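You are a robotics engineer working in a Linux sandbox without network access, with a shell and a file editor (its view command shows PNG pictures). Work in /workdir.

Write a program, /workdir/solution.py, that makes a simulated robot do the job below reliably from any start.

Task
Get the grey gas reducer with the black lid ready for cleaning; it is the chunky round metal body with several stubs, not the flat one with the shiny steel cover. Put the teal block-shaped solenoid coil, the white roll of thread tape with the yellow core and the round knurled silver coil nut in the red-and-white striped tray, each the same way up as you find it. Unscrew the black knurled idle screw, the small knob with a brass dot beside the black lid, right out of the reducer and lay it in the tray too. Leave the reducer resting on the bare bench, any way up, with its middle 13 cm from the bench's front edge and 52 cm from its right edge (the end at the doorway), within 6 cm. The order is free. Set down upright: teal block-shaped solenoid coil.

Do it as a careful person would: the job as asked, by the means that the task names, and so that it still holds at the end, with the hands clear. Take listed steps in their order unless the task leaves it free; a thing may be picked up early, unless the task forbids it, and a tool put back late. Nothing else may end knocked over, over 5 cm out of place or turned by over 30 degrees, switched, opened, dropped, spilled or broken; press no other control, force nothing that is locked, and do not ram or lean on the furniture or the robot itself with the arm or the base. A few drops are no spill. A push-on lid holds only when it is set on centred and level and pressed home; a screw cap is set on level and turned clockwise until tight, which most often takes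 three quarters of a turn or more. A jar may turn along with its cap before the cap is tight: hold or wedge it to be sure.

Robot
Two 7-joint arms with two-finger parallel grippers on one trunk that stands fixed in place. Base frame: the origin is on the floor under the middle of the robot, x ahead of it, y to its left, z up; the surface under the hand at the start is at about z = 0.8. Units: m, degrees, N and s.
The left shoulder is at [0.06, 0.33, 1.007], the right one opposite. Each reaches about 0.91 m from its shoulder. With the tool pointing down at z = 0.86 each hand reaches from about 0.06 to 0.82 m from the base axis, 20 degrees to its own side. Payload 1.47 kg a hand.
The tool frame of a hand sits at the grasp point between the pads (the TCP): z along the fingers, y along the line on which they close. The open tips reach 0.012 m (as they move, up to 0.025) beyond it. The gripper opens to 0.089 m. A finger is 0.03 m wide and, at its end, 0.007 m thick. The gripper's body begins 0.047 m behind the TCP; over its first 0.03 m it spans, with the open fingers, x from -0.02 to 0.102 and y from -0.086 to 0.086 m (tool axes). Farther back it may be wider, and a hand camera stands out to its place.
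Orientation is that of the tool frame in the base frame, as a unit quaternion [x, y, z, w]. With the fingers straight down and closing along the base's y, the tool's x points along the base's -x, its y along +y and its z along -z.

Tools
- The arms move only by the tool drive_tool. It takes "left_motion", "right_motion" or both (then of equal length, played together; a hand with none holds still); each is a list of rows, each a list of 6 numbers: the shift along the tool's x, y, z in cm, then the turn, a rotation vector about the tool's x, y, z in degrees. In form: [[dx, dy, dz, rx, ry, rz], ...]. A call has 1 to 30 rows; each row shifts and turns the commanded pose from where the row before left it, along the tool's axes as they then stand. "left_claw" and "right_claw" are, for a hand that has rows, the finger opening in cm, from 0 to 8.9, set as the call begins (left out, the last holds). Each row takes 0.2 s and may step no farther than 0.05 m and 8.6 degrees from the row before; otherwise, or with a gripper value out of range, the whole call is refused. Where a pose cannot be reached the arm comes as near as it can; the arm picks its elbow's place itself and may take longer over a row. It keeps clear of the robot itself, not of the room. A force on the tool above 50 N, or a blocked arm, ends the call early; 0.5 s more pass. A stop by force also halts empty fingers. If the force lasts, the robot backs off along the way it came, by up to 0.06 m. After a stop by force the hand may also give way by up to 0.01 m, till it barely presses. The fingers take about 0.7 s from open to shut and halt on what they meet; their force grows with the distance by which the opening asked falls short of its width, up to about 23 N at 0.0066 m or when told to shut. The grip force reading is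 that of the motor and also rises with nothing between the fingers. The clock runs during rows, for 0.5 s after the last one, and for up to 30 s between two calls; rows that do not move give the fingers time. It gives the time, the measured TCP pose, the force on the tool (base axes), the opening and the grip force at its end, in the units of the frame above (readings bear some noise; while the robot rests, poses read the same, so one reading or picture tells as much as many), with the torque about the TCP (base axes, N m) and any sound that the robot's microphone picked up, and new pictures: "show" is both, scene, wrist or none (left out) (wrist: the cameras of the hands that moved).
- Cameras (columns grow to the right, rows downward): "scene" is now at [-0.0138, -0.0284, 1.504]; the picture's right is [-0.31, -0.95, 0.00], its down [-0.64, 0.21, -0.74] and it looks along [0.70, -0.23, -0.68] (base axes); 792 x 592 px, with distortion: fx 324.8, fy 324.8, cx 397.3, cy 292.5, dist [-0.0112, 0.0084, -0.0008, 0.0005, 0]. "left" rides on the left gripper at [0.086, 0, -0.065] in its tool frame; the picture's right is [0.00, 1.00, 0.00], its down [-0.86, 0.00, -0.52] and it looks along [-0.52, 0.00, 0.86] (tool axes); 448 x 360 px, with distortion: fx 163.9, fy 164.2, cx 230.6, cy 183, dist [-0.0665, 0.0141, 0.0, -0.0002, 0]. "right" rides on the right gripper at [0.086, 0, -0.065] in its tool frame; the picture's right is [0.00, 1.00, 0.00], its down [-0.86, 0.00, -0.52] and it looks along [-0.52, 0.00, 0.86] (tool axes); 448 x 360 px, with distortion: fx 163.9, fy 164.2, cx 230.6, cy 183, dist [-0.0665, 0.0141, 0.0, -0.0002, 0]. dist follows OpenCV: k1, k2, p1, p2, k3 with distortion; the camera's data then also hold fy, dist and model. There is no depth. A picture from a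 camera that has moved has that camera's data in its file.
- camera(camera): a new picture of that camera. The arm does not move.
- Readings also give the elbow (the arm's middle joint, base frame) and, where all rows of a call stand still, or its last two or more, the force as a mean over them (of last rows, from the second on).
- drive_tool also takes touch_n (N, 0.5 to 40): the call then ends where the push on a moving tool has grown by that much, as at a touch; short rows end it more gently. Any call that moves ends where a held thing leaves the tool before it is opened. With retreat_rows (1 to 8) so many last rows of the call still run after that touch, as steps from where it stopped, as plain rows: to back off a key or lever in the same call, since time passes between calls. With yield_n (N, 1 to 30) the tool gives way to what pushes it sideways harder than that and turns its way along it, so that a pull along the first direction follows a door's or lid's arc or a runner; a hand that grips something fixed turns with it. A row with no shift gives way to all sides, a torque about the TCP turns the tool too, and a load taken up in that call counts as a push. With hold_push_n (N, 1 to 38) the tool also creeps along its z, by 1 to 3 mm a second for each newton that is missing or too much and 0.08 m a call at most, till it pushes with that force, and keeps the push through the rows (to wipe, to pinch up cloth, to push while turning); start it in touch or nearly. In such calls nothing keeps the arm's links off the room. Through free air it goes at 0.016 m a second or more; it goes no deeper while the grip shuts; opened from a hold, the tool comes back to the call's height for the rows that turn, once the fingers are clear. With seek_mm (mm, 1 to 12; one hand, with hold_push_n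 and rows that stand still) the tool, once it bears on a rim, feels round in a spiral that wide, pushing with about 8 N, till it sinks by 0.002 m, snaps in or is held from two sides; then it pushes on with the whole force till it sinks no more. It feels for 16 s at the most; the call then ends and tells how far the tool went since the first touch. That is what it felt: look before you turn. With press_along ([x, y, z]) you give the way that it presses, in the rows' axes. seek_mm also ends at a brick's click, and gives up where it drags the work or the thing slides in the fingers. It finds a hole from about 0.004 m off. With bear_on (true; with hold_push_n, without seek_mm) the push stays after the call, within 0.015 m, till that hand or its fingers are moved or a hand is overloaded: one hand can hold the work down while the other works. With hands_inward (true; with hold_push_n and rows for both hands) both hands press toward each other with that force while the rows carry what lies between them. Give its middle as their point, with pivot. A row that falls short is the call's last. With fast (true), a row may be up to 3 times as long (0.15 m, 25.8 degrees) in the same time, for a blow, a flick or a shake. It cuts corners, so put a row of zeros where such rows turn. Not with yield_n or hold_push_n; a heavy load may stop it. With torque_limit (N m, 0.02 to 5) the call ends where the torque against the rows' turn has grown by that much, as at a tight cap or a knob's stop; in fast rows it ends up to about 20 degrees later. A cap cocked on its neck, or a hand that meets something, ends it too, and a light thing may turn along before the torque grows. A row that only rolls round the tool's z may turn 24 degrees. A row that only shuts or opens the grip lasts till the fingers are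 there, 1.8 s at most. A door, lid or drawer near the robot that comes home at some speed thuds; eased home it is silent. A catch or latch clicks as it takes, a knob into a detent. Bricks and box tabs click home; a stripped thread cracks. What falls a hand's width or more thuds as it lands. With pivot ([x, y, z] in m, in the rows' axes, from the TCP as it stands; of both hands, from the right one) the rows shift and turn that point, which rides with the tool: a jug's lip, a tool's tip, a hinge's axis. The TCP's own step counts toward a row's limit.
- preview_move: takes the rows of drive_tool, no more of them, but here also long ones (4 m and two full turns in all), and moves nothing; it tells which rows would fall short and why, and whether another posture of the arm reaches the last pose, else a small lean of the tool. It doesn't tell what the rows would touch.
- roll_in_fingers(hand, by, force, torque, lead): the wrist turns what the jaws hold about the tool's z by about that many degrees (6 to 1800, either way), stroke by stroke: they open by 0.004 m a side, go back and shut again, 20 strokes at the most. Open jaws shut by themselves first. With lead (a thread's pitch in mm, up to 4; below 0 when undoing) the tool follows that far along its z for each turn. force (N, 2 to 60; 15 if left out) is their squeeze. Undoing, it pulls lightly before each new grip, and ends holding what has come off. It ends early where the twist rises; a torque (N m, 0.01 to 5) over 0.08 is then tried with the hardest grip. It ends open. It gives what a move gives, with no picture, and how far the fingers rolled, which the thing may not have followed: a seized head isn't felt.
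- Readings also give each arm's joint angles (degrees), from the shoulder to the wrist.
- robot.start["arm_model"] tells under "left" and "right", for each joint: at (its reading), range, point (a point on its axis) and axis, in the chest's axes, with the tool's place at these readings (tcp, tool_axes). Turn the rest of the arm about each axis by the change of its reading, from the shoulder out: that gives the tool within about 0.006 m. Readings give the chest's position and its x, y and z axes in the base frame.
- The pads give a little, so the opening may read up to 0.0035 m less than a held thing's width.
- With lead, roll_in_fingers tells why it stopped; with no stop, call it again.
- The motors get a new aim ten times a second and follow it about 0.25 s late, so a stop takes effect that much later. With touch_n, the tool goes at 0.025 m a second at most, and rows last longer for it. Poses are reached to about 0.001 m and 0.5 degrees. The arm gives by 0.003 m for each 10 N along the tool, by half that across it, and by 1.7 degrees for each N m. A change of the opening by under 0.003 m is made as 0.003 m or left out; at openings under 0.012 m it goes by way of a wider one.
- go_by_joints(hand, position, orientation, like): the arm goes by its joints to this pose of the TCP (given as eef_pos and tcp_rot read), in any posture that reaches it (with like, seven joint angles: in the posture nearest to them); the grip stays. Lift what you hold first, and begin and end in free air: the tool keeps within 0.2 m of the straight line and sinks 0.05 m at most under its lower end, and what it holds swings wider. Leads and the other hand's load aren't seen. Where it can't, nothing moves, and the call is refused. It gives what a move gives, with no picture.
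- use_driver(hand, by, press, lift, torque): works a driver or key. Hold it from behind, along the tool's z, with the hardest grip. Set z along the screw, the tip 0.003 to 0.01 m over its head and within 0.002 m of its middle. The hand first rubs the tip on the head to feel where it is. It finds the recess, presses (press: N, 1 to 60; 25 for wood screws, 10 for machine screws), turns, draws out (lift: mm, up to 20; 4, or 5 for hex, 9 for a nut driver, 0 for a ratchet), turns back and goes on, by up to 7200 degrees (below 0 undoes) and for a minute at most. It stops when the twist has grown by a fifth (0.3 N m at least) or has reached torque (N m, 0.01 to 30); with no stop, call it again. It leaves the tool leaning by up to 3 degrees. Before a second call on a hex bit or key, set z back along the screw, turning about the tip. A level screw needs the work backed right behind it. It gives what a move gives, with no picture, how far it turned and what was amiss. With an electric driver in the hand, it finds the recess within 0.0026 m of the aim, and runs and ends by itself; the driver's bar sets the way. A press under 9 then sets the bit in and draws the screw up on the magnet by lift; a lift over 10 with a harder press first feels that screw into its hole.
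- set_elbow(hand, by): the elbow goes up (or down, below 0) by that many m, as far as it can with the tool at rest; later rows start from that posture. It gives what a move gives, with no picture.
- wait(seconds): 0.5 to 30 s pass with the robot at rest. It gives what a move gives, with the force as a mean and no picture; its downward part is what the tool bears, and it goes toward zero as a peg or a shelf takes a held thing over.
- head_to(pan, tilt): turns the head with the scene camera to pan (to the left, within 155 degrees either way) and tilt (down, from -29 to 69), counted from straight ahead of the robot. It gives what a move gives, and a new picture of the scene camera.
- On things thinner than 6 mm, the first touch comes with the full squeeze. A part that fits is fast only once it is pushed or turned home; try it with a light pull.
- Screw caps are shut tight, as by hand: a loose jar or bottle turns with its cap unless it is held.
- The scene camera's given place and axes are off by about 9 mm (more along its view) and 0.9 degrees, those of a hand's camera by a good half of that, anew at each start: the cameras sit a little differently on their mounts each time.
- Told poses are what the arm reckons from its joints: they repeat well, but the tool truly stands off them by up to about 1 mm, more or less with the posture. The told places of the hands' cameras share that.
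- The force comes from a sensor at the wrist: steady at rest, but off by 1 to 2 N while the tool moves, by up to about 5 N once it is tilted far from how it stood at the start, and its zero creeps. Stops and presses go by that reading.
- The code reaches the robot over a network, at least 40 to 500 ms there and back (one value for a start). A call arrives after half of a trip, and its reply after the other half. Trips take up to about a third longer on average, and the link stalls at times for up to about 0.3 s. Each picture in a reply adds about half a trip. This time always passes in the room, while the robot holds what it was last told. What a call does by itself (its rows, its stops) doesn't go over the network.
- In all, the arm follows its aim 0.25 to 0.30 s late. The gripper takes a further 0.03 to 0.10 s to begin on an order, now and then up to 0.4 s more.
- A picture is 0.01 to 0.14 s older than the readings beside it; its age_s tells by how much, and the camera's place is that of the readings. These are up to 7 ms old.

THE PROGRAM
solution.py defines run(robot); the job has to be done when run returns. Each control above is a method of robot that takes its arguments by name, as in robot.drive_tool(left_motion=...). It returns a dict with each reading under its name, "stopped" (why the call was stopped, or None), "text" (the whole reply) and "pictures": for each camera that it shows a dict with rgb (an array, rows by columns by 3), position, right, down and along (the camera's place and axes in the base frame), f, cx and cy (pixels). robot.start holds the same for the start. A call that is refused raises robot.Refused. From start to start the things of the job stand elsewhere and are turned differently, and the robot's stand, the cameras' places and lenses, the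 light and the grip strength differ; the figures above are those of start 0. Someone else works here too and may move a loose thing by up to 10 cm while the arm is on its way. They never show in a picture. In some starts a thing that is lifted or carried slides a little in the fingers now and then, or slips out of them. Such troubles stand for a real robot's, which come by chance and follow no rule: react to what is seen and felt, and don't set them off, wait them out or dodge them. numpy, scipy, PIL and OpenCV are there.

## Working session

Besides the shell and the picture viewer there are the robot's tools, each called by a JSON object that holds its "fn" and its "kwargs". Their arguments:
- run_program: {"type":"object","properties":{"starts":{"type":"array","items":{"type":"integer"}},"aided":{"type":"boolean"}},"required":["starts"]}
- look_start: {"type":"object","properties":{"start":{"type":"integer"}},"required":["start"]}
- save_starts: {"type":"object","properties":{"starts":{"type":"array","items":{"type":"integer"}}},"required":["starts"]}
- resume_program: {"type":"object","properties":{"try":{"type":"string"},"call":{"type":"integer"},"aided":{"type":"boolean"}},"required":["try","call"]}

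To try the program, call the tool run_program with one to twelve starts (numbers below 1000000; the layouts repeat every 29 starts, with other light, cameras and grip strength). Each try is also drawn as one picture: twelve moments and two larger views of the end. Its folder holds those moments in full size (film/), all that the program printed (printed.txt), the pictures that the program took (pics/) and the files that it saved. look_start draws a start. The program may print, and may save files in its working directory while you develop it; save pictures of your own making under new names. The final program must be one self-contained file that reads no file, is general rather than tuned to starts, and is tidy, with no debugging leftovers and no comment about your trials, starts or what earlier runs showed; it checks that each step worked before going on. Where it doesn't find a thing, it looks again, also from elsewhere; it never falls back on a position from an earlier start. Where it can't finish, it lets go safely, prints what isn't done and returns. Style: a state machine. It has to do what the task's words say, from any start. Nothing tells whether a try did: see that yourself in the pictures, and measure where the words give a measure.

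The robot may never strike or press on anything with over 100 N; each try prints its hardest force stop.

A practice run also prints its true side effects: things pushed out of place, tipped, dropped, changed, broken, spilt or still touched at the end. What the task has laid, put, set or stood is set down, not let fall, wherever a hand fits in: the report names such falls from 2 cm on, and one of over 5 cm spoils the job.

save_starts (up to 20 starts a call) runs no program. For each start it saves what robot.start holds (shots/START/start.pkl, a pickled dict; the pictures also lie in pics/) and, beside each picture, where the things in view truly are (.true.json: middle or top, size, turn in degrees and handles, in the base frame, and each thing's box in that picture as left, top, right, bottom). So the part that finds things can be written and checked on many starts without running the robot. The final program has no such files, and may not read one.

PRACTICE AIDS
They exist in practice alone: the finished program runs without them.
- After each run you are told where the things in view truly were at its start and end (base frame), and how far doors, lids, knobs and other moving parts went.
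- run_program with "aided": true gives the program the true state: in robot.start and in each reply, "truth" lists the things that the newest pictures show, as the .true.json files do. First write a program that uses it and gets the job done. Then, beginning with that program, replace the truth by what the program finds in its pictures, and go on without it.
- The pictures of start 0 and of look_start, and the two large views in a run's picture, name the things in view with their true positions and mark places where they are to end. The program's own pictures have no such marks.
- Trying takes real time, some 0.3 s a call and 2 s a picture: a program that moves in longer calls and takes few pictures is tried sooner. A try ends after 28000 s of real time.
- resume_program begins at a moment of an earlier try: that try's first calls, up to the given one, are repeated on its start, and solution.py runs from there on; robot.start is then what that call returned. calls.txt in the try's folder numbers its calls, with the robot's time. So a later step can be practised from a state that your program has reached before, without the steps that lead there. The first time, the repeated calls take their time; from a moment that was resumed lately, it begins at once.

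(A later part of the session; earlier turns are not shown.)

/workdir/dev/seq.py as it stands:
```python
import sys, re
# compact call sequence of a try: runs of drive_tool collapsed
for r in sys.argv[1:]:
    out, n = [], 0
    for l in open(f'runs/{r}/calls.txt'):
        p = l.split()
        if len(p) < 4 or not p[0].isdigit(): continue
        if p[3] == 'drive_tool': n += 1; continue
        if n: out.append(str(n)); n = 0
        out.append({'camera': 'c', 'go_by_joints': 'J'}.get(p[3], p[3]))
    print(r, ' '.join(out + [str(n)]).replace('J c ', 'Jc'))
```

View /workdir/dev/m1.png

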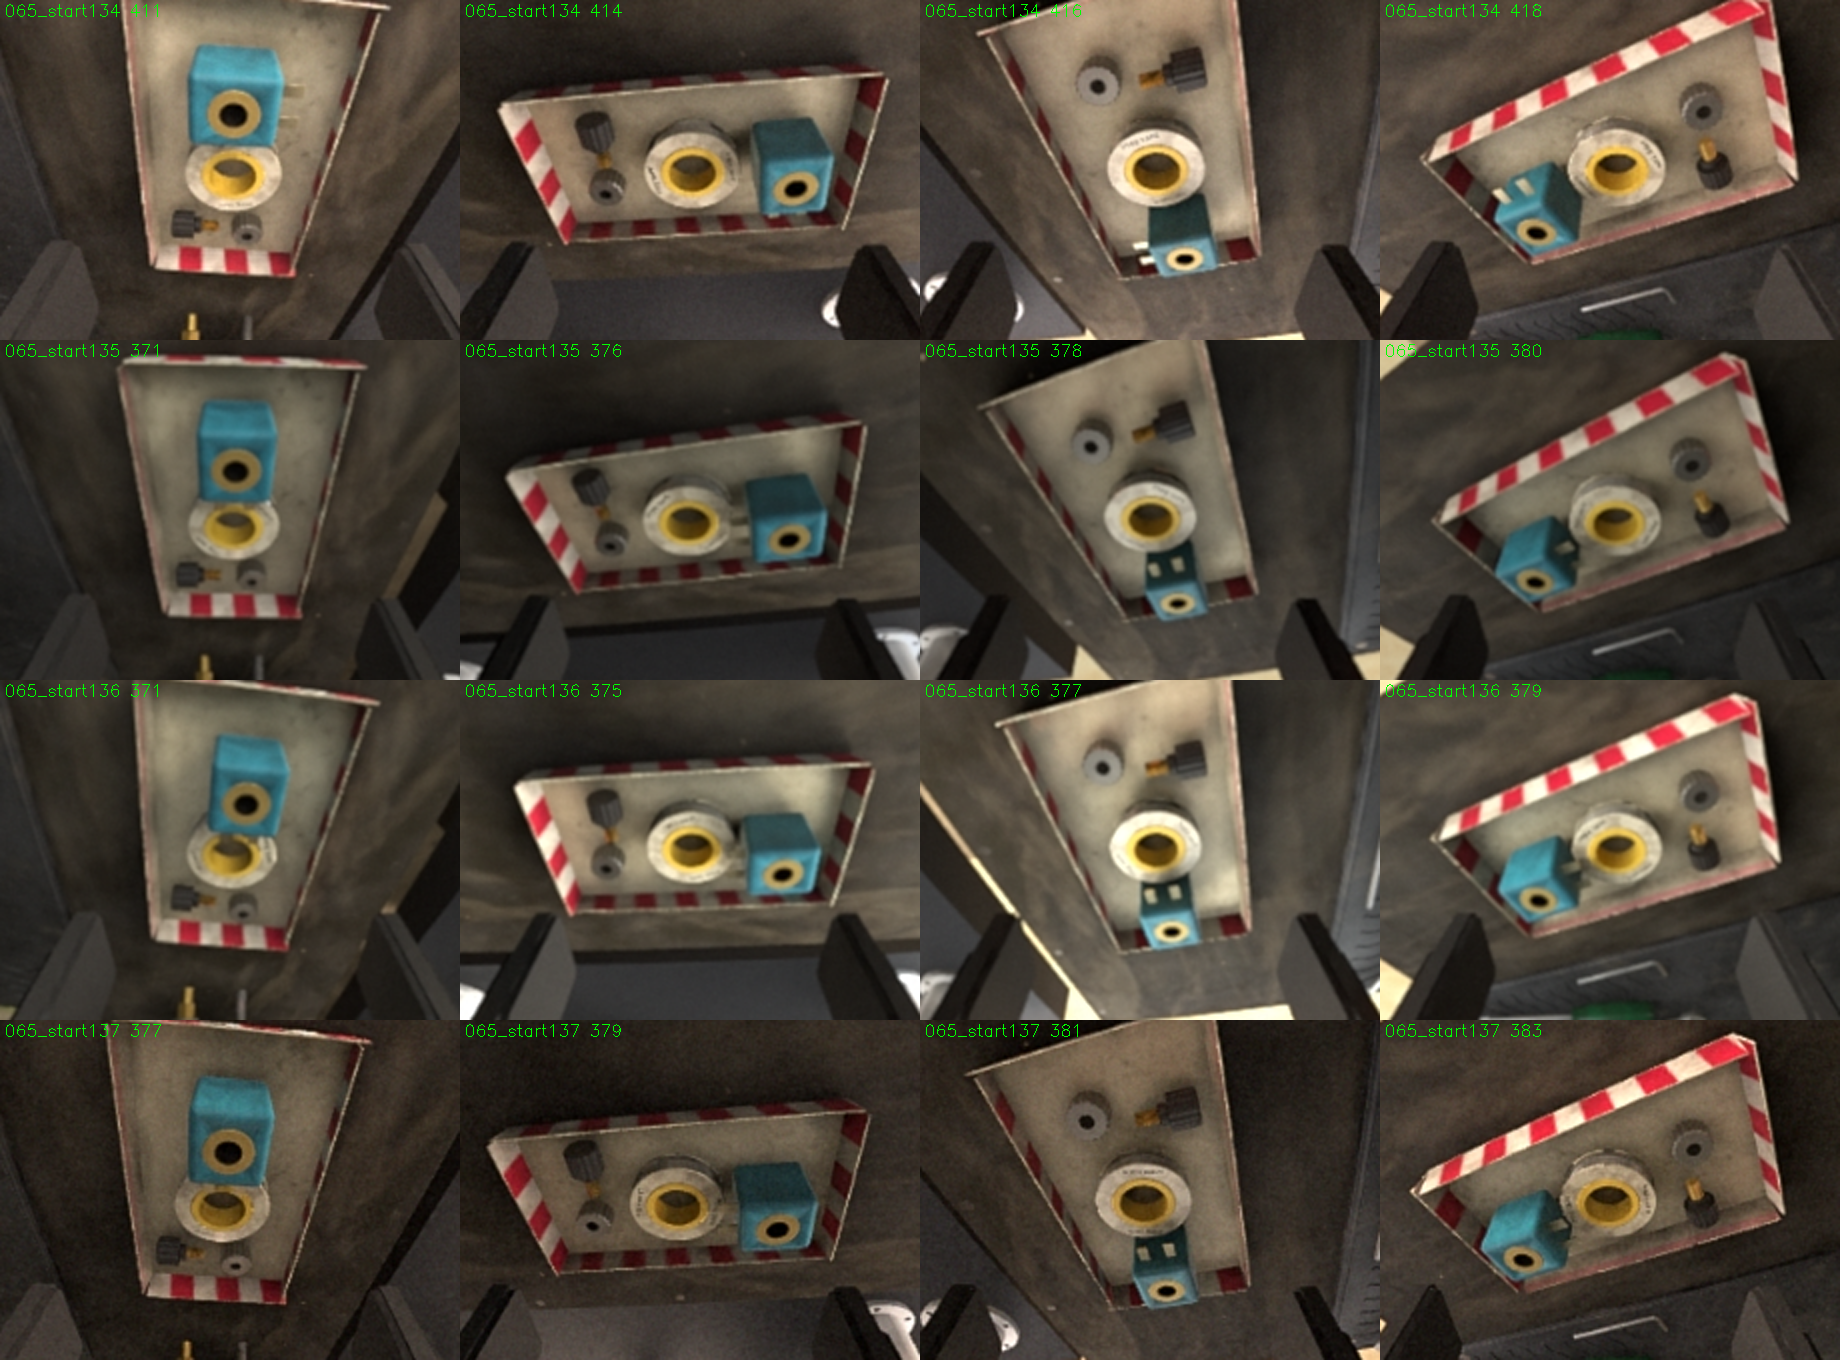

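View /workdir/dev/m2.png

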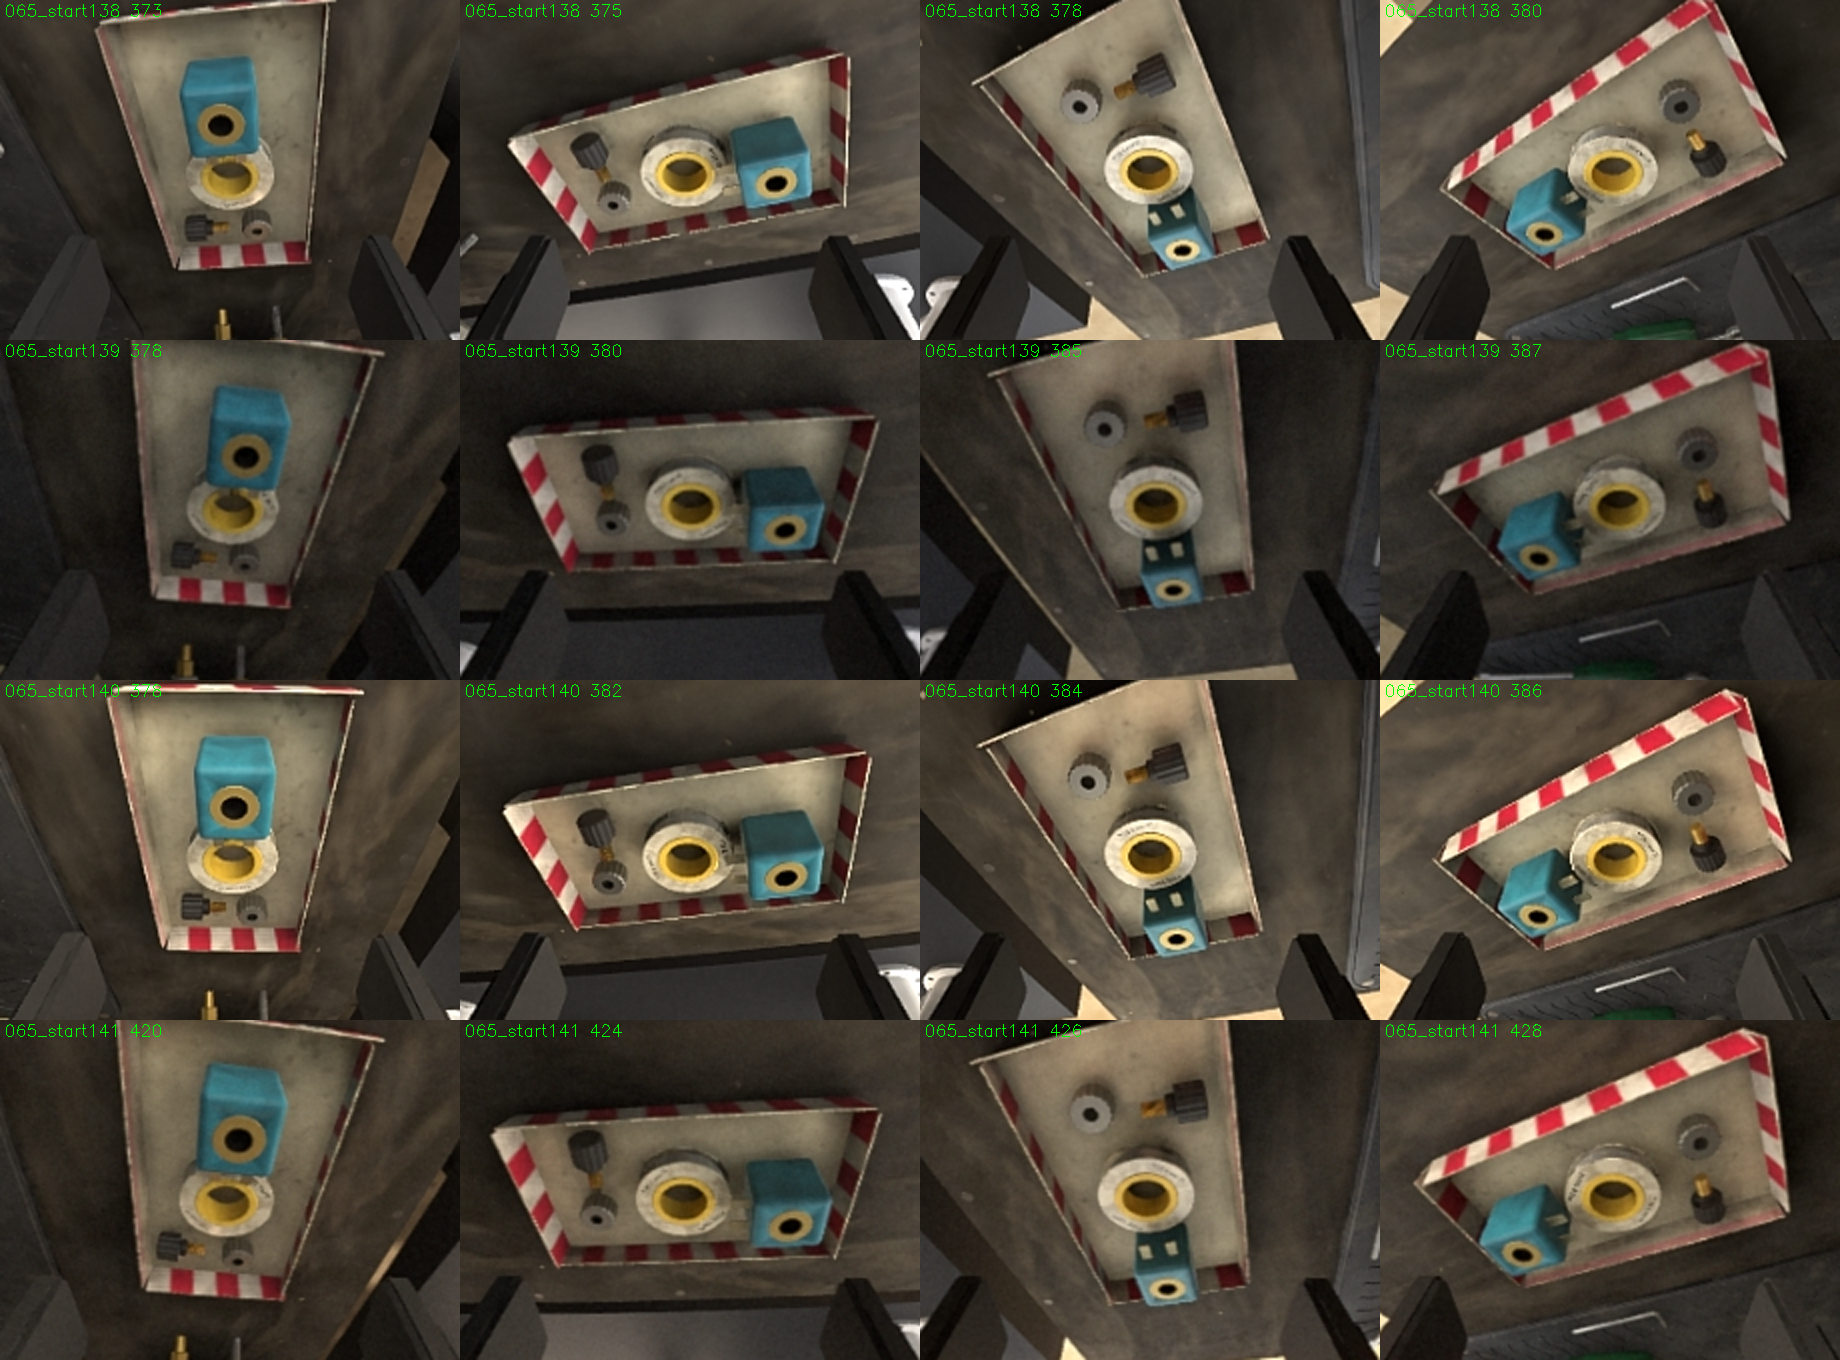

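View /workdir/dev/m3.png

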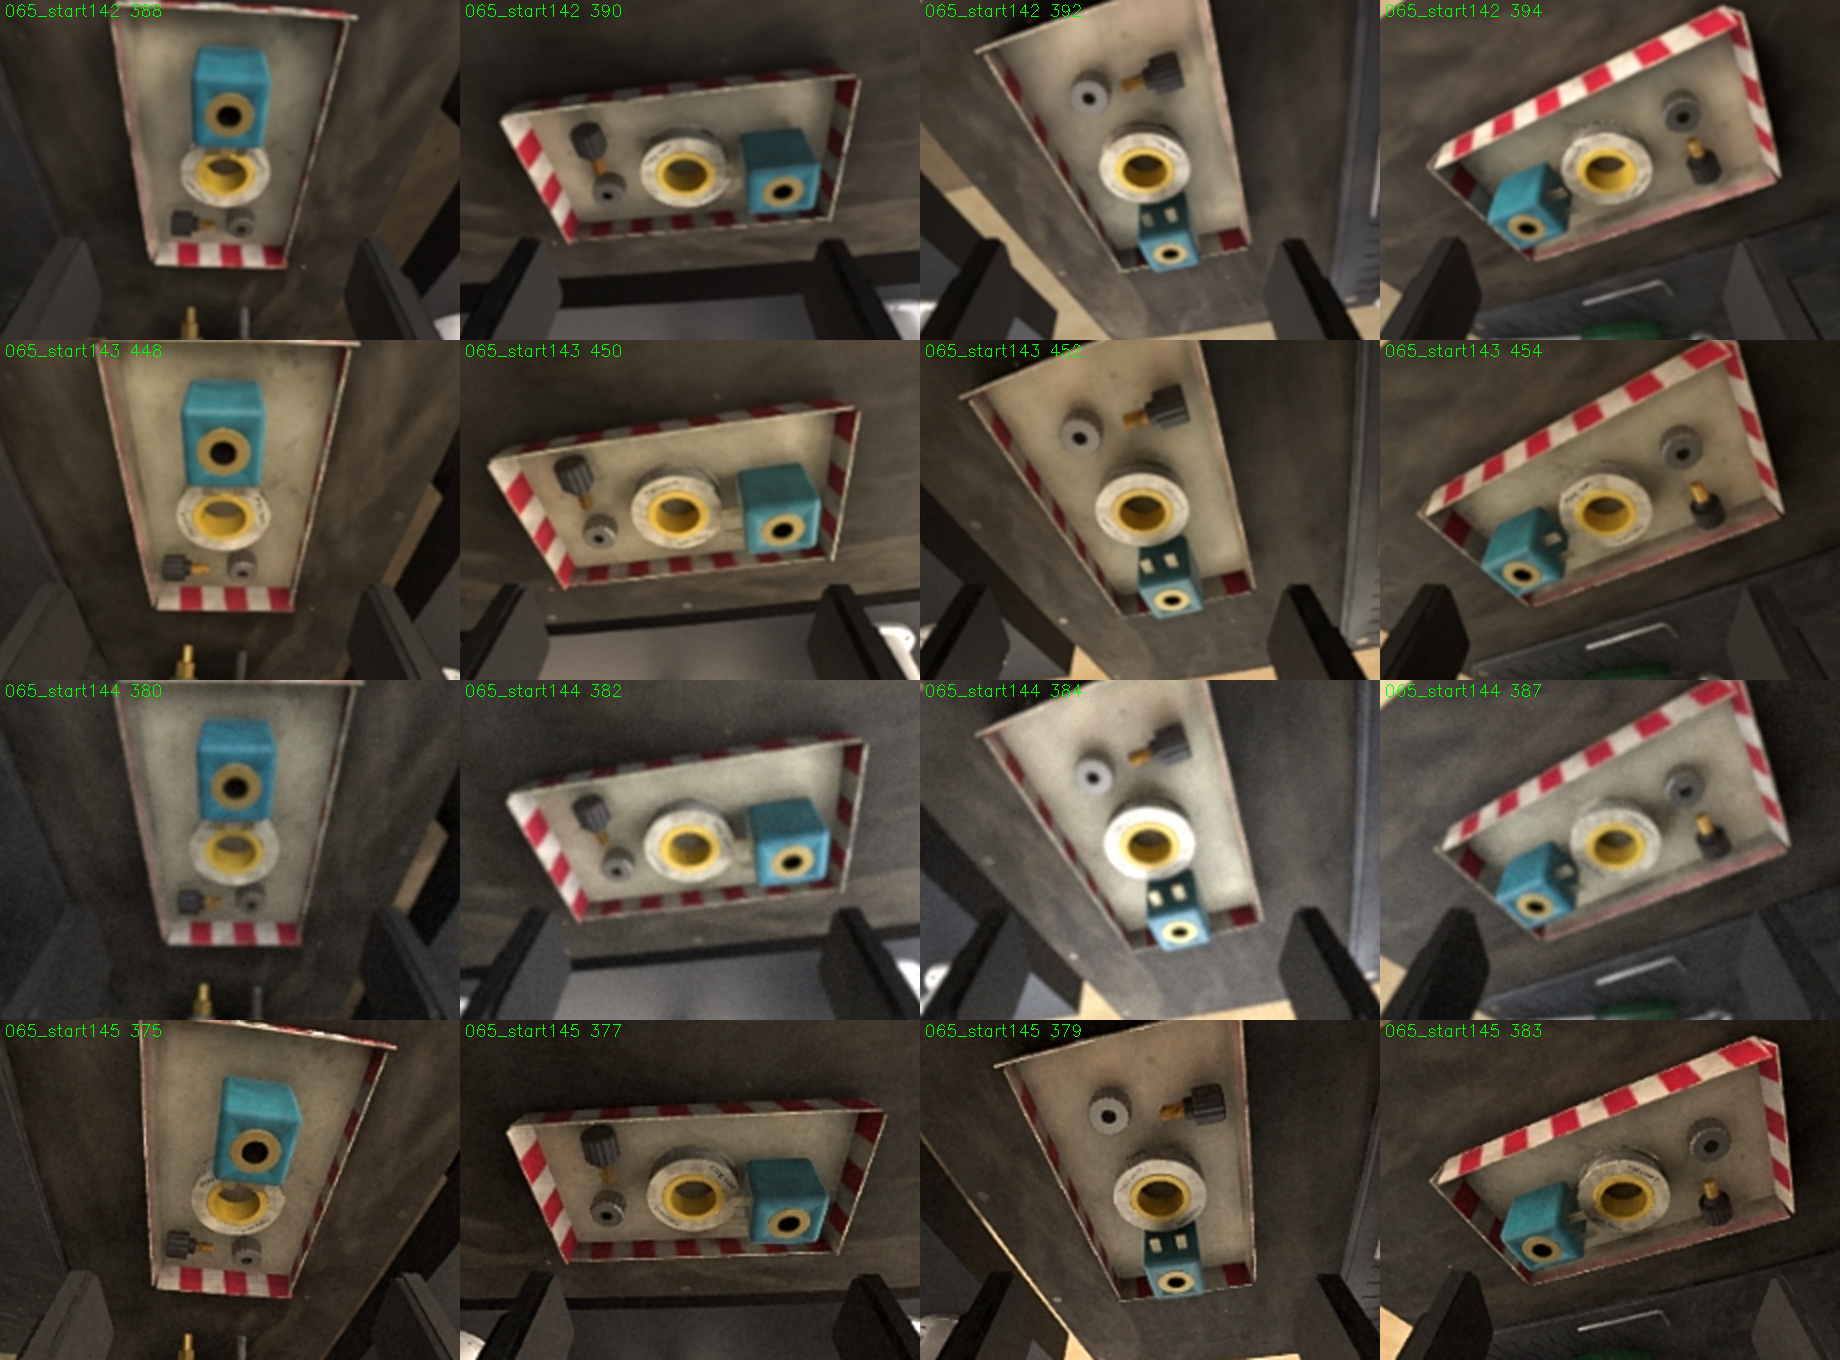

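```bash
cd /workdir && python3 dev/seq.py $(for s in $(seq 134 145); do echo 065_start$s; done) | cut -c1-400; ls runs/065_start143; head -5 runs/065_start143/calls.txt; grep -ciE "left the tool|thud" runs/065_start*/calls.txt; cat dev/allm.py
```

```text
065_start134 J JcJcJcJcJcJcJcJcJcJc2 c 1 c 4 c 3 c 2 c 1 c 7 c 1 c 1 c 1 c 1 c 1 c 7 c 2 c 1 c 6 c 3 c 1 c 1 c 4 c 3 c 2 c 1 c 1 c 2 c 177 c 1 c 1 c 2 c 36 c 3 c 1 c 1 c 1 c 1 c 17 c 1 c 1 J 2 c 1 c 2 c 1 c 1 c 1 c 1
065_start135 J JcJcJcJcJcJcJcJcJcJc1 c 1 c 4 c 3 c 2 c 1 c 4 c 3 c 1 c 1 c 4 c 3 c 2 c 1 c 1 c 2 c 177 c 1 c 1 c 2 c 30 c 3 c 1 c 1 c 1 c 1 c 17 c 1 c 1 J 2 c 1 c 2 c 1 J 1 c 1 c 1 c 1
065_start136 J JcJcJcJcJcJcJcJcJcJc2 c 1 c 4 c 3 c 2 c 1 c 4 c 3 c 1 c 1 c 4 c 3 c 2 c 1 c 1 c 2 c 177 c 1 c 1 c 2 c 30 c 3 c 1 c 1 c 1 c 1 c 17 c 1 c 1 J 2 c 1 c 2 c 1 J 1 c 1 c 1 c 1
065_start137 J JcJcJcJcJcJcJcJcJcJc2 c 1 c 4 c 3 c 2 c 1 c 4 c 3 c 1 c 1 c 4 c 3 c 2 c 1 c 1 c 2 c 177 c 1 c 1 c 2 c 35 c 3 c 1 c 1 c 1 c 1 c 17 c 1 c 1 J 2 c 1 c 2 c 1 c 1 c 1 c 1
065_start138 J JcJcJcJcJcJcJcJcJcJc2 c 1 c 4 c 3 c 2 c 1 c 4 c 3 c 1 c 1 c 4 c 3 c 2 c 1 c 1 c 2 c 177 c 1 c 1 c 2 c 30 c 3 c 1 c 1 c 1 c 1 c 17 c 1 c 1 J 2 c 1 c 1 J 1 c 1 c 1 c 1 c 1
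065_start139 J JcJcJcJcJcJcJcJcJcJc1 c 1 c 4 c 3 c 2 c 1 c 4 c 3 c 1 c 1 c 4 c 3 c 2 c 1 c 1 c 2 c 177 c 1 c 1 c 2 c 35 c 3 c 1 c 1 c 1 c 1 c 17 c 1 c 1 J 2 c 1 c 2 c 1 c 1 J 1 c 1 c 1
065_start140 J JcJcJcJcJcJcJcJcJcJc1 c 1 c 4 c 3 c 2 c 1 c 4 c 3 c 1 c 1 c 4 c 3 c 2 c 1 c 1 c 2 c 177 c 1 c 1 c 2 c 36 c 3 c 1 c 1 c 1 c 1 c 17 c 1 c 1 J 2 c 1 c 2 c 1 J 1 c 1 c 1 c 1
065_start141 J JcJcJcJcJcJcJcJcJcJc1 c 1 c 7 c 1 c 1 c 1 c 1 c 1 c 4 c 3 c 1 c 1 c 4 c 3 c 1 c 1 c 4 c 3 c 2 c 1 c 1 c 2 c 177 c 1 c 1 c 2 c 36 c 3 c 1 c 1 c 1 c 1 c 15 c 1 J 1 c 1 c 1 c 1 c 1 c 1 c 11 c 1 c 1 J 2 c 1 c 2 c 1 J 1 c 1 c 1 c 1
065_start142 J JcJcJcJcJcJcJcJcJcJc1 c 1 c 5 c 3 c 2 c 1 c 4 c 3 c 1 c 1 c 4 c 3 c 2 c 1 c 1 c 2 c 177 c 1 c 1 c 2 c 35 c 3 c 1 c 1 c 1 c 1 c 17 c 1 c 1 J 2 c 1 c 1 c 1 c 1 c 2 c 1 c 1 c 1 c 1
065_start143 J JcJcJcJcJcJcJcJcJcJc1 c 1 c 4 c 3 c 1 c 1 c 7 c 1 c 1 c 1 c 2 c 1 c 4 c 3 c 1 c 1 c 7 c 1 c 1 c 1 c 1 c 1 c 4 c 3 c 2 c 1 c 1 c 2 c 177 c 1 c 1 c 2 c 35 c 3 c 1 c 1 c 1 c 1 c 14 c 1 J 1 c 1 c 1 c 1 c 1 c 1 c 16 c 1 J 2 c 1 c 1 c 1 c 1 c 2 c 1 c 1 c 1 c 1
065_start144 J JcJcJcJcJcJcJcJcJcJc2 c 1 c 4 c 3 c 2 c 1 c 4 c 3 c 1 c 1 c 4 c 3 c 2 c 1 c 1 c 2 c 177 c 1 c 1 c 2 c 35 c 3 c 1 c 1 c 1 c 1 c 18 c 1 c 1 J 1 c 1 c 2 c 1 c 1 c 1 c 1
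065_start145 J JcJcJcJcJcJcJcJcJcJc2 c 1 c 4 c 3 c 2 c 1 c 4 c 3 c 1 c 1 c 4 c 3 c 2 c 1 c 1 c 2 c 177 c 1 c 1 c 2 c 31 c 3 c 1 c 1 c 1 c 1 c 17 c 1 c 1 J 2 c 1 c 2 c 1 c 1 c 1 J 1 c 1
calls.txt
film
film.png
pics
printed.txt
solution.py
1 3.6 s go_by_joints
2 5.3 s go_by_joints
3 5.4 s camera
4 7.0 s go_by_joints
5 7.1 s camera
runs/065_start134/calls.txt:0
runs/065_start135/calls.txt:0
runs/065_start136/calls.txt:0
runs/065_start137/calls.txt:0
runs/065_start138/calls.txt:0
runs/065_start139/calls.txt:0
runs/065_start140/calls.txt:0
runs/065_start141/calls.txt:0
runs/065_start142/calls.txt:0
runs/065_start143/calls.txt:0
runs/065_start144/calls.txt:0
runs/065_start145/calls.txt:0
import sys, glob, numpy as np, cv2, os
r=sys.argv[1]; lo=int(sys.argv[2]); hi=int(sys.argv[3]); cols=int(sys.argv[4]) if len(sys.argv)>4 else 6
num=lambda f:int(os.path.basename(f).split('_')[0])
fs=[f for f in sorted(glob.glob(f'runs/{r}/pics/*_right.png')+glob.glob(f'runs/{r}/pics/*_left.png'),key=num) if lo<=num(f)<=hi]
ims=[]
w=1860//cols; h=int(w*360/448)
for f in fs:
    im=cv2.imread(f); im=np.uint8(255*(im/255.)**0.7)
    im=cv2.resize(im,(w,h),interpolation=cv2.INTER_AREA)
    cv2.putText(im,os.path.basename(f)[:-4],(4,16),cv2.FONT_HERSHEY_SIMPLEX,0.55,(0,255,0),1); ims.append(im)
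while len(ims)%cols: ims.append(np.zeros_like(ims[0]))
cv2.imwrite('dev/m.png',np.vstack([np.hstack(ims[i:i+cols]) for i in range(0,len(ims),cols)]))
print(len(fs))
```

View /workdir/runs/065_start143/film.png

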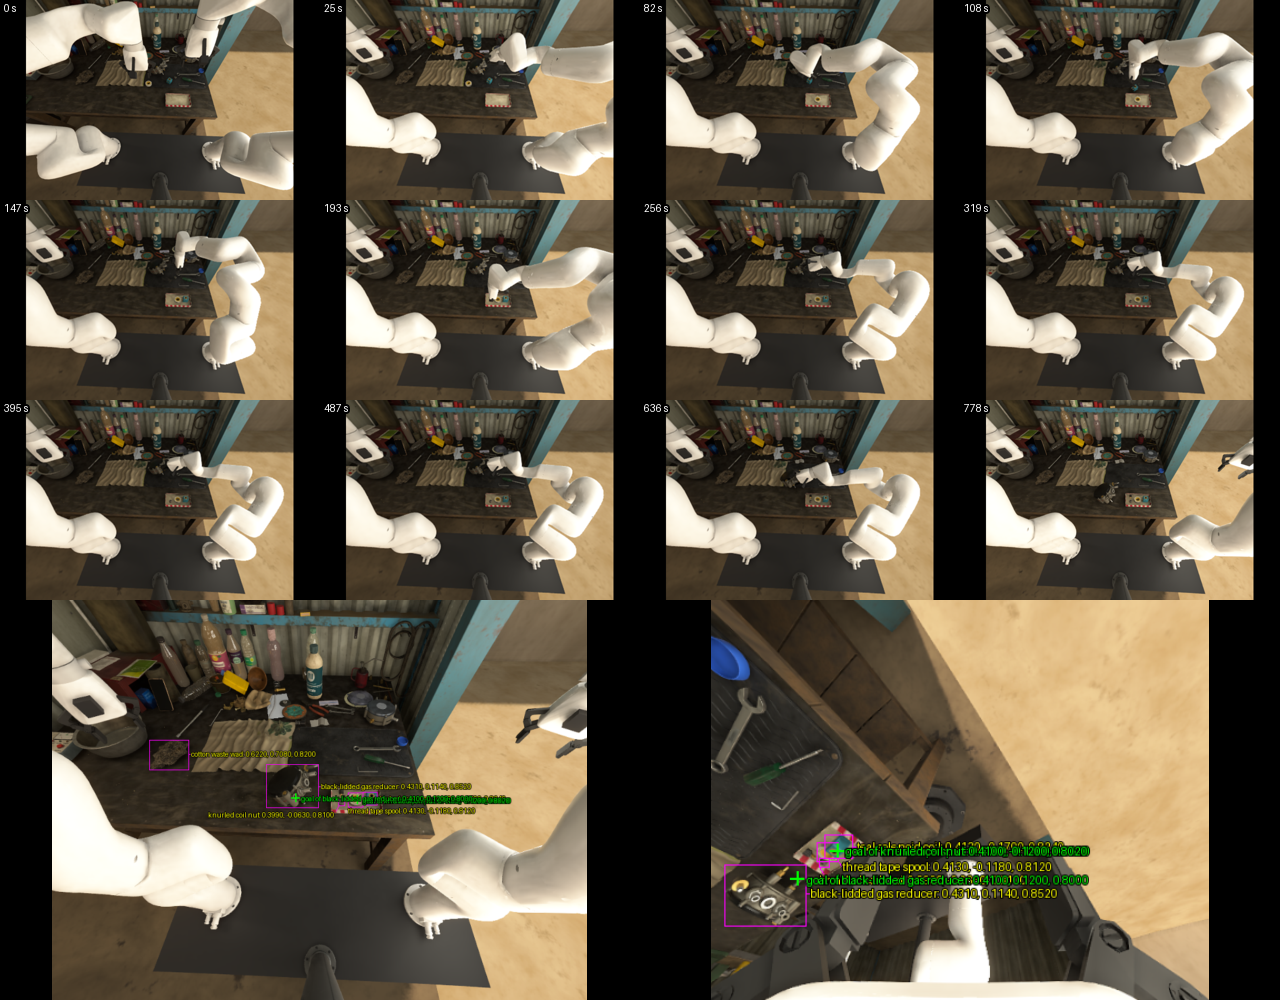

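```bash
cd /workdir && sed -n 830,1230p solution.py
```

```text
        yaw = azimuth_of(pose.R[:, 0])
        pose = Pose(pose.p, rz(yaw % 180 if name == "tray" else yaw))
    return pose if name == "reducer" else shifted(pose, max(BENCH_Z - foot_of(name, pose), 0.0) * Z)


def is_plausible(name, pose, others):
    """Whether a thing at this pose rests on something, with its middle in no other solid thing."""
    return -0.008 < foot_of(name, pose) - BENCH_Z < 0.03 and all(
        np.linalg.norm(placed(SURFACES[other], place) - pose.p, axis=1).min() > 0.009
        for other, place in others.items() if name != other and "tray" not in (name, other))


def best_fit(name, starts, views, others):
    """Fits the starts (look, pose, spread); of those that are plausible and show well enough, the one of which most
    shows."""
    best, most = None, 0.0
    for look, pose, spread in starts:
        freedom = [way for way in look.freedom if len(views) > 1 or way in "xyc"]  # one view tells no height
        while spread > 0.0015:
            pose, spread = refine(look.edges, pose, views, freedom, spread)[0], spread / 2.5
        pose, score = refine(look.edges, pose, views, freedom)
        shown = evidence(look.edges, [pose], views)[0][0]
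        if (score > look.least and shown > max(most, 0.1 * min(len(views), 3) * len(look.edges.points))
                and is_plausible(name, pose, others)):
            best, most = pose, shown
    return None if best is None else settled(name, best)


def track(name, pose, views, others, strictness):
    """Where a thing is if it is still about at this pose, else None."""
    looks = [look._replace(least=strictness * look.least) for look in LOOKS[name]
             if any(abs(tilt_of(attitude) - tilt_of(pose.R)) < 45 for attitude in look.attitudes)]
    return best_fit(name, [(look, pose, 0.003) for look in looks], views, others)


def search(name, views, low, high, others):
    """Where a thing is between the corners low and high, or None."""
    starts = []
    for look in LOOKS[name]:
        guesses = []
        for attitude in look.attitudes:
            height = placed(look.mark, standing(name, attitude, (BENCH_Z + 0.003) * Z))[2]
            turns = [rz(yaw) @ attitude for yaw in range(0, 360, look.step)]
            for mark in scan(look.blob, views, low, high, height, look.spread):
                poses = [Pose(mark - R @ look.mark, R) for R in turns]
                scores = agreement(look.edges, poses, views, look.spread, doubt=0.7)
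                peaks = np.flatnonzero(scores >= np.maximum(np.roll(scores, 1), np.roll(scores, -1)))
                guesses += [(scores[peak], poses[peak]) for peak in peaks]
        guesses.sort(key=lambda guess: -guess[0])
        starts += [(look, pose, look.spread) for _, pose in guesses[:6 + 2 * len(look.attitudes)]]
    found = best_fit(name, starts, views, others)
    if name == "coil" and found is not None and not is_upright(found):  # the details tell which way round the box is
        twins = [Pose(found.p, found.R @ turn) for turn in Rotation.create_group("O").as_matrix()]
        return best_fit(name, [(LOOKS[name][0], twin, 0.002) for twin in twins], views, others)
    return found


def is_missing(edges, pose, view, spread):
    """Whether the view has this pose well in sight and the edges are not there, give or take the spread."""
    (shown,), (in_sight,) = evidence(edges, [pose], [view], spread)
    return in_sight > 0.15 * len(edges.points) and shown < 0.37 * in_sight


def find_corner(views, low, high):
    """The bench's front right corner, with x along its right edge, or None. That edge is dark against the floor; the
    front edge is the line square to it across which the tones change most, whichever way."""
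    fits = [refine(BENCH_END, Pose(point, np.eye(3)), views, "yc", 0.005)
            for point in scan(BENCH_END, views, low, high, BENCH_Z, 0.008)]
    end, score = max(fits, key=lambda fit: fit[1], default=(None, 0.0))
    if score < 0.3:
        return None
    inward = end.R[:, 0]
    corners = end.p + np.outer(np.arange(low[0], high[0], 0.002) - end.p[0], inward)
    lines = corners[:, None] + np.outer(np.arange(0.01, 0.6, 0.004), end.R[:, 1])
    shown = in_sight = 0.0
    for view in views:
        (inside, free_inside), (outside, free_outside) = (view.sample(lines + by * inward) for by in (0.005, -0.005))
        change = ndimage.uniform_filter1d((inside - outside) * (free_inside * free_outside)[..., None], 15, axis=1)
        shown = shown + np.tanh(np.linalg.norm(change * (2, 8, 8), axis=-1)).sum(1)
        in_sight = in_sight + (free_inside * free_outside).sum(1)
    scores = shown / (in_sight + lines.shape[1])
    return Pose(corners[np.argmax(scores)], end.R) if scores.max() > 0.5 else None


# ---------------------------------------------------------------- planning

Grasp = namedtuple("Grasp", "arm pose width opening loose")  # loose: good only for moving the part as it lies
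# A thing in the fingers: its surface in the tool frame, the tool's pose in the frame of the thing as it will rest,
# and, after a loose grasp, the attitude in which it is to be set down again.
Hold = namedtuple("Hold", "name width load tool lying", defaults=[None])
GRASP_PLAY, TIGHT_PLAY, RELEASE_PLAY, KNOB_PLAY = 0.020, 0.008, 0.007, 0.013  # the fingers' gap beyond a thing's width
# By how much of its top a tall part is taken: as a rule, where the tray's wall is in the way, and to stand it up.
GRIP_BAND, NARROW_BAND, WIDE_BAND = 0.020, 0.011, 0.032
HOVER = 0.075
KNOB_DEPTH = 0.017  # from the TCP to the top of the knob while it is screwed in


def is_upright(pose):
    return tilt_of(pose.R) < 1


def in_tray(pose, tray):
    return bool((abs(relative(pose, tray).p[:2]) < (TRAY_INSIDE + TRAY_OUTSIDE) / 2).all())


def hold_of(name, pose, tool, width, loose=False):
    load = placed(SURFACES[name], relative(pose, tool))
    return Hold(name, width, load, relative(tool, pose), pose.R if loose else None)


def drawn_screw(width):
    """The screw as it comes out of the reducer. It is laid down tip first, leaning, and sinks onto its side."""
    middle = KNOB_DEPTH - THREAD_LENGTH + KNOB_HALF
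    load = placed(SURFACES["screw"], Pose(middle * Z, turn_about(Y, -90)))
    tip = Pose(SCREW_TIP * X + (0.002 - PARTS["screw"].height / 2) * Z, downward(0, 40))
    return Hold("screw", width, load, backed(tip, middle + SCREW_TIP))


def knob_grip(reducer):
    """The tool pose from which a stroke begins; the fingers pass the next stub at both ends of it."""
    return compose(reducer, Pose(KNOB_TOP + KNOB_DEPTH * Z, downward(0) @ rz(50)))


def drum_grip(reducer):
    return compose(reducer, Pose(DRUM_GRIP, downward(0)))


def above_bench(hand, pose):
    body = hand[hand[:, 2] < -0.04]
    return (placed(body[:, :3], pose)[:, 2] - body[:, 3]).min() > MAT_Z + 0.005


def shuts_freely(tool, width, play, obstacles):
    """Whether nothing else would get between the fingers along with the part."""
    return all(obstacles.clearance(hand_shape(width + share * play), [tool]) > 0 for share in (0.0, 0.5))


def seated(name, pose, R, up, band, play):
    """Grasps (tool pose, width, by how much the pads reach past the middle) turned by R that take a part by a band at
    its top; up points to that top. They go as deep as the ground allows, both here and where it is set down."""
    points = SURFACES[name] @ pose.R.T
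    across, heights = points @ R[:, 1], points @ up
    width = np.ptp(across)
    middle = up * (heights.max() - min(band, np.ptp(heights)) / 2) + R[:, 1] * (across.min() + across.max()) / 2
    aside = np.linspace(-0.011, 0.011, 23)
    depth = np.full(len(aside), 0.013)
    for top, deepest in ((Z, np.inf), (up, band / 2)):
        slope, height = top @ R, ((middle - points) @ top).max()
        corners = 0.015 * abs(slope[0]) + aside * slope[0] + ((width + play) / 2 + 0.007) * abs(slope[1])
        depth = np.minimum(depth, (min(height - 0.002, deepest) - corners) / -slope[2])
    reach = np.minimum(depth, 0.015 - abs(aside))
    for i in {int(np.argmax(reach - 0.01 * abs(aside))), 0, 3, len(aside) - 4, len(aside) - 1}:
        if reach[i] > 0.002:
            tool = Pose(pose.p + middle - R @ [aside[i], 0, fingertip(width) - depth[i]], R)
            yield tool, width, reach[i] - 0.1 * abs(aside[i])


def part_grasps(name, pose, loose, arms, obstacles):
    """The grasps that have room round a part, the best first."""
    axes, options = np.eye(3) if loose else pose.R, []
    as_it_is, tall = loose or is_upright(pose), PARTS[name].height > GRIP_BAND
    bands = (GRIP_BAND, NARROW_BAND if as_it_is else WIDE_BAND) if tall else (GRIP_BAND,)
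    for heading, tilt in itertools.product(range(0, 360, 15 if loose else PARTS[name].step),
                                           (0, 15, 30, 45) if as_it_is else range(-20, 75, 10)):
        R = axes @ downward(heading, tilt)
        lean, seats = 180 - tilt_of(R), []
        for band, play in itertools.product(bands, (GRASP_PLAY, TIGHT_PLAY)) if lean < 75 else ():
            for tool, width, reach in seated(name, pose, R, axes[:, 2], band, play):
                hand = hand_shape(width + play)
                room = obstacles.clearance(hand, [backed(tool, back) for back in (0.0, 0.012, 0.025, 0.05, HOVER)])
                if room > 0.001 and above_bench(hand, tool) and shuts_freely(tool, width, play, obstacles):
                    cost = 2 * (width - play - band) - min(room, 0.025) - 2 * min(reach, 0.006)
                    seats.append((cost + 0.0002 * (abs(tilt) + lean), tool, width, play))
        for arm in arms if seats else ():
            cost, tool, width, play = min(seats, key=lambda seat: seat[0])
            twist = abs(wrap(heading_of(R) - arm.bearing(tool)))
            if twist < 160:
                cost += 0.00005 * twist + 0.012 * (arm.side > 0)
                options.append((cost, Grasp(arm, tool, width, width + play, loose)))
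    return [grasp for _, grasp in sorted(options, key=lambda option: option[0])]


def places(name, ground, wanted, limits, attitudes, obstacles, margin=0.003):
    """Poses on the level of ground, within limits of it and near wanted, into which a thing can be lowered; each with
    a cost."""
    steps = np.arange(-40, 41) * max(0.004, margin / 3)
    grid = np.add(wanted, np.stack(np.meshgrid(steps, steps), -1).reshape(-1, 2))
    grid = grid[(abs(grid) <= limits).all(1)]
    body, found, points = as_spheres(SURFACES[name]), [], 0
    resting = [standing(name, ground.R @ attitude, np.zeros(3)) for attitude in attitudes]
    for offset in grid[np.argsort(np.linalg.norm(grid - wanted, axis=1))]:
        poses = [shifted(pose, placed(np.append(offset, 0), ground)) for pose in resting]
        rooms = [obstacles.clearance(body, [shifted(pose, rise * Z) for rise in (0.0, 0.013, 0.026)])
                 for pose in (poses[:1] if name in ROUND_PARTS else poses)]
        found += [(pose, 0.15 * np.linalg.norm(offset - wanted) - min(room, 0.005))
                  for pose, room in zip(poses, itertools.cycle(rooms)) if room > margin]
        points += max(rooms) > margin
        if points == 24:
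            break
    return found


def tray_places(name, attitude, tray, obstacles):
    part, turns = PARTS[name], range(0, 360, PARTS[name].step)
    return places(name, shifted(tray, TRAY_FLOOR * Z), part.slot, TRAY_INSIDE - part.width / 2,
                  [rz(turn) @ attitude for turn in turns], obstacles)


def reducer_places(goal, obstacles):
    attitudes = [rz(turn) @ REDUCER_STANCE.R for turn in (198, 183, 213)]
    return places("reducer", goal, (0, 0), (0.025, 0.036), attitudes, obstacles)


def spare_places(name, attitude, corner, obstacles):
    """Places along the front of the bench where a part has room to be taken anew."""
    attitudes = [rz(turn) @ attitude for turn in range(0, 360, 30)]
    strip = compose(corner, Pose(np.array([0.15, 0.33, 0.0]), np.eye(3)))
    return places(name, strip, (0.0, 0.15), (0.05, 0.26), attitudes, obstacles, 0.05)


def carry_way(arm, start, joints, release, hold, obstacles):
    """The lowest clear way from start to a pose above the release, or None."""
    end = arm.posture(release)
    if end is None:
        return None
    if hold.name == "reducer":
        step, turn, lowest = 0.012, 3.0, 0.015
    else:  # so high that a part that has slid to the fingers' ends still passes the tray's rim
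        step, turn, lowest = 0.02, 5.0, TRAY_RIM - 0.007 + min(PARTS[hold.name].height, GRIP_BAND)
    straight = [start] + between(start, release, step, turn, arm.winding(release, end) - arm.winding(start, joints))
    feet = np.array([placed(hold.load, pose)[:, 2].min() for pose in straight]) - MAT_Z
    sinking = np.clip(1 - np.arange(len(straight)) / max(len(straight) / 2, 4), 0, 1)
    shape = np.vstack([hand_shape(hold.width), as_spheres(hold.load)])
    for lift in np.arange(lowest, 0.12, 0.008):
        rises = lift + max(feet[0] - lift, 0) * sinking - feet
        way = [shifted(pose, rise * Z) for pose, rise in zip(straight, rises)]
        if obstacles.clearance(shape, way[:1]) < 0.001 and lift > lowest + 0.02:
            return None
        if obstacles.clearance(shape, way[:3]) > 0.002 and obstacles.clearance(shape, way[3:] or way) > 0.007:
            way = between(start, way[0], step / 2.5, turn) + way
            return None if arm.follows(way[::2] + [release], joints) is None else way
    return None


def plan_carry(arm, start, joints, hold, targets, obstacles):
    """The pose at which the held thing rests at the best of the targets and the way there, or None."""
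    hand, options = hand_shape(hold.width + RELEASE_PLAY), []
    for target, cost in targets:
        release = compose(target, hold.tool)
        heading = heading_of(release.R)
        room = obstacles.clearance(hand, [release, shifted(release, 0.02 * Z)])
        if room > 0 and abs(wrap(heading - arm.bearing(release))) < 160 and above_bench(hand, release):
            turn = abs(wrap(heading - heading_of(start.R)))
            stretch = max(release.R[:, 2] @ level(arm.bearing(release)), 0)  # a straight wrist tends to flip over
            awkward = 0 if hold.name == "reducer" else 0.00001 * turn + 0.01 * stretch
            options.append((cost - min(room, 0.008) + awkward, release))
    tried = Counter()
    for _, release in sorted(options, key=lambda option: option[0]):
        heading = round(heading_of(release.R))
        tried[heading] += 1
        way = carry_way(arm, start, joints, release, hold, obstacles) if tried[heading] <= 2 else None
        if way:
            return release, way
    return None


def plan_grasp(name, pose, loose, arms, targets, obstacles):
    """The best grasp from which the part can be taken to one of the targets, or None."""
    for grasp in part_grasps(name, pose, loose, arms, obstacles)[:40]:
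        joints = grasp.arm.follows([grasp.pose], grasp.arm.posture(backed(grasp.pose, HOVER)))
        hold = hold_of(name, pose, grasp.pose, grasp.width)
        if joints is not None and plan_carry(grasp.arm, grasp.pose, joints, hold, targets, obstacles):
            return grasp
    return None


# ---------------------------------------------------------------- the job

class State(Enum):
    SURVEY = auto()
    CHOOSE = auto()
    SEARCH = auto()
    APPROACH_PART = auto()
    PICK_PART = auto()
    APPROACH_SCREW = auto()
    UNSCREW = auto()
    GRIP_REDUCER = auto()
    CARRY = auto()
    SET_DOWN = auto()
    RECOVER = auto()
    INSPECT = auto()
    FINISH = auto()
    DONE = auto()


TASKS = {"tape": "the thread tape is not in the tray, the right way up",
         "coil": "the solenoid coil does not stand upright in the tray",
         "nut": "the coil nut is not in the tray, the right way up",
         "screw": "the idle screw does not lie in the tray",
         "reducer": "the reducer does not rest at its place on the bare bench"}
MOST_TRIES, MOST_SETBACKS, MOST_STROKES = 12, 25, 90
THREAD_STROKES = round(THREAD_LENGTH / STROKE_LEAD)
# The right camera's round over the bench, mirrored for the left: what it looks at, from where, the hand's heading.
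# Some headings point into the round and some out of it, or a shift of the camera would pass for a change of scale.
SURVEY = [((0.42, -0.15), (0.34, -0.16, 1.20), 170), ((0.58, -0.02), (0.42, -0.08, 1.12), 150),
          ((0.58, -0.02), (0.54, -0.17, 1.15), 80), ((0.60, 0.00), (0.50, 0.08, 1.12), 100),
          ((0.55, -0.02), (0.58, 0.06, 1.13), 50), ((0.52, -0.05), (0.66, -0.04, 1.14), 0),
          ((0.56, -0.02), (0.62, -0.17, 1.12), -45), ((0.58, -0.02), (0.52, -0.21, 1.10), -85),
          ((0.58, -0.02), (0.52, 0.03, 1.15), -60), ((0.62, 0.00), (0.60, -0.08, 1.15), 10)]
WORK_AREA = np.array([0.25, -0.45]), np.array([0.92, 0.42])


class Job:
    def __init__(self, robot):
        self.link = Link(robot)
        self.right, self.left = Arm(self.link, "right"), Arm(self.link, "left")
        self.arm = self.right
        self.corner = None  # of the bench
        self.known = {}  # where each thing was last known to be
        self.doubtful = set()  # the things that may no longer be there
        self.snags = []  # where the fingers met something unknown
        self.task = self.grasp = self.hold = self.release = None
        self.strokes, self.screw_is_out, self.inspected = 0, False, False
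        self.tries, self.postponed, self.searches, self.counts = Counter(), Counter(), Counter(), Counter()

    def run(self):
        state = State.SURVEY
        while state is not State.DONE:
            try:
                state = getattr(self, state.name.lower())()
            except Setback as setback:
                self.counts["setbacks"] += 1
                over = state is State.FINISH or self.counts["setbacks"] > MOST_SETBACKS + 3
                state = State.DONE if over else State.RECOVER
        for task in self.pending():
            print(f"Not done: {TASKS[task]}.")

    # what is known

    @property
    def goal(self):
        return compose(self.corner, Pose(GOAL_FROM_CORNER, np.eye(3)))

    def sure(self):
        return {name: pose for name, pose in self.known.items() if name not in self.doubtful}

    def obstacles(self, without=None, reserved=()):
        surroundings = [] if self.corner is None else [placed(SURROUNDINGS, self.corner)]
        return Obstacles({name: pose for name, pose in self.known.items() if name != without},
                         [*surroundings, *self.snags, *reserved])

    def is_done(self, name):
        sure = self.sure()
        if name not in sure or "tray" not in sure or self.corner is None:
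            return False
        pose = sure[name]
        if name == "reducer":
            return np.linalg.norm((pose.p - self.goal.p)[:2]) < 0.045 and foot_of(name, pose) < BENCH_Z + 0.008
        right_way_up = name in ANY_WAY_UP or is_upright(pose)
        return right_way_up and in_tray(pose, sure["tray"]) and foot_of(name, pose) < BENCH_Z + 0.011

    def pending(self):
        return [task for task in TASKS if not self.is_done(task)]

    def note(self, name, pose):
        """Records a sighting, or that the thing was not seen; returns whether it was."""
        if pose is None:
            self.doubtful.add(name)
            return False
        if name == "tray" and name in self.known and gap(pose, self.known[name])[0] > 0.006:
            for part in [part for part in PARTS if part in self.known and in_tray(self.known[part], self.known[name])]:
                self.known[part] = compose(pose, relative(self.known[part], self.known[name]))
        self.known[name] = pose
        self.doubtful.discard(name)
        self.searches[name] = 0
        return True

    def see(self, name, *views, strictness=1.0):
        return self.note(name, track(name, self.known[name], views, self.sure(), strictness))

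    # looking

    def use(self, arm):
        if arm is not self.arm:
            self.arm.park(self.obstacles())
            self.arm = arm
        return arm

    def travel(self, goal, opening=None):
        self.arm.travel(goal, self.obstacles(), opening, self.hold.load if self.hold else None)

    def look(self):
        return self.arm.look(self.hold.load if self.hold else None)

    def overview(self):
        """Pictures of the whole work area, each time from slightly other places; the first calibrate the camera."""
        arm, views = self.arm, []
        mirror = np.array([1, -arm.side, 1])
        offset = 0.03 * level(100 * self.counts["overviews", arm]) if self.counts["overviews", arm] else 0.0
        self.counts["overviews", arm] += 1
        if arm.pose.p[2] < 1.05:
```

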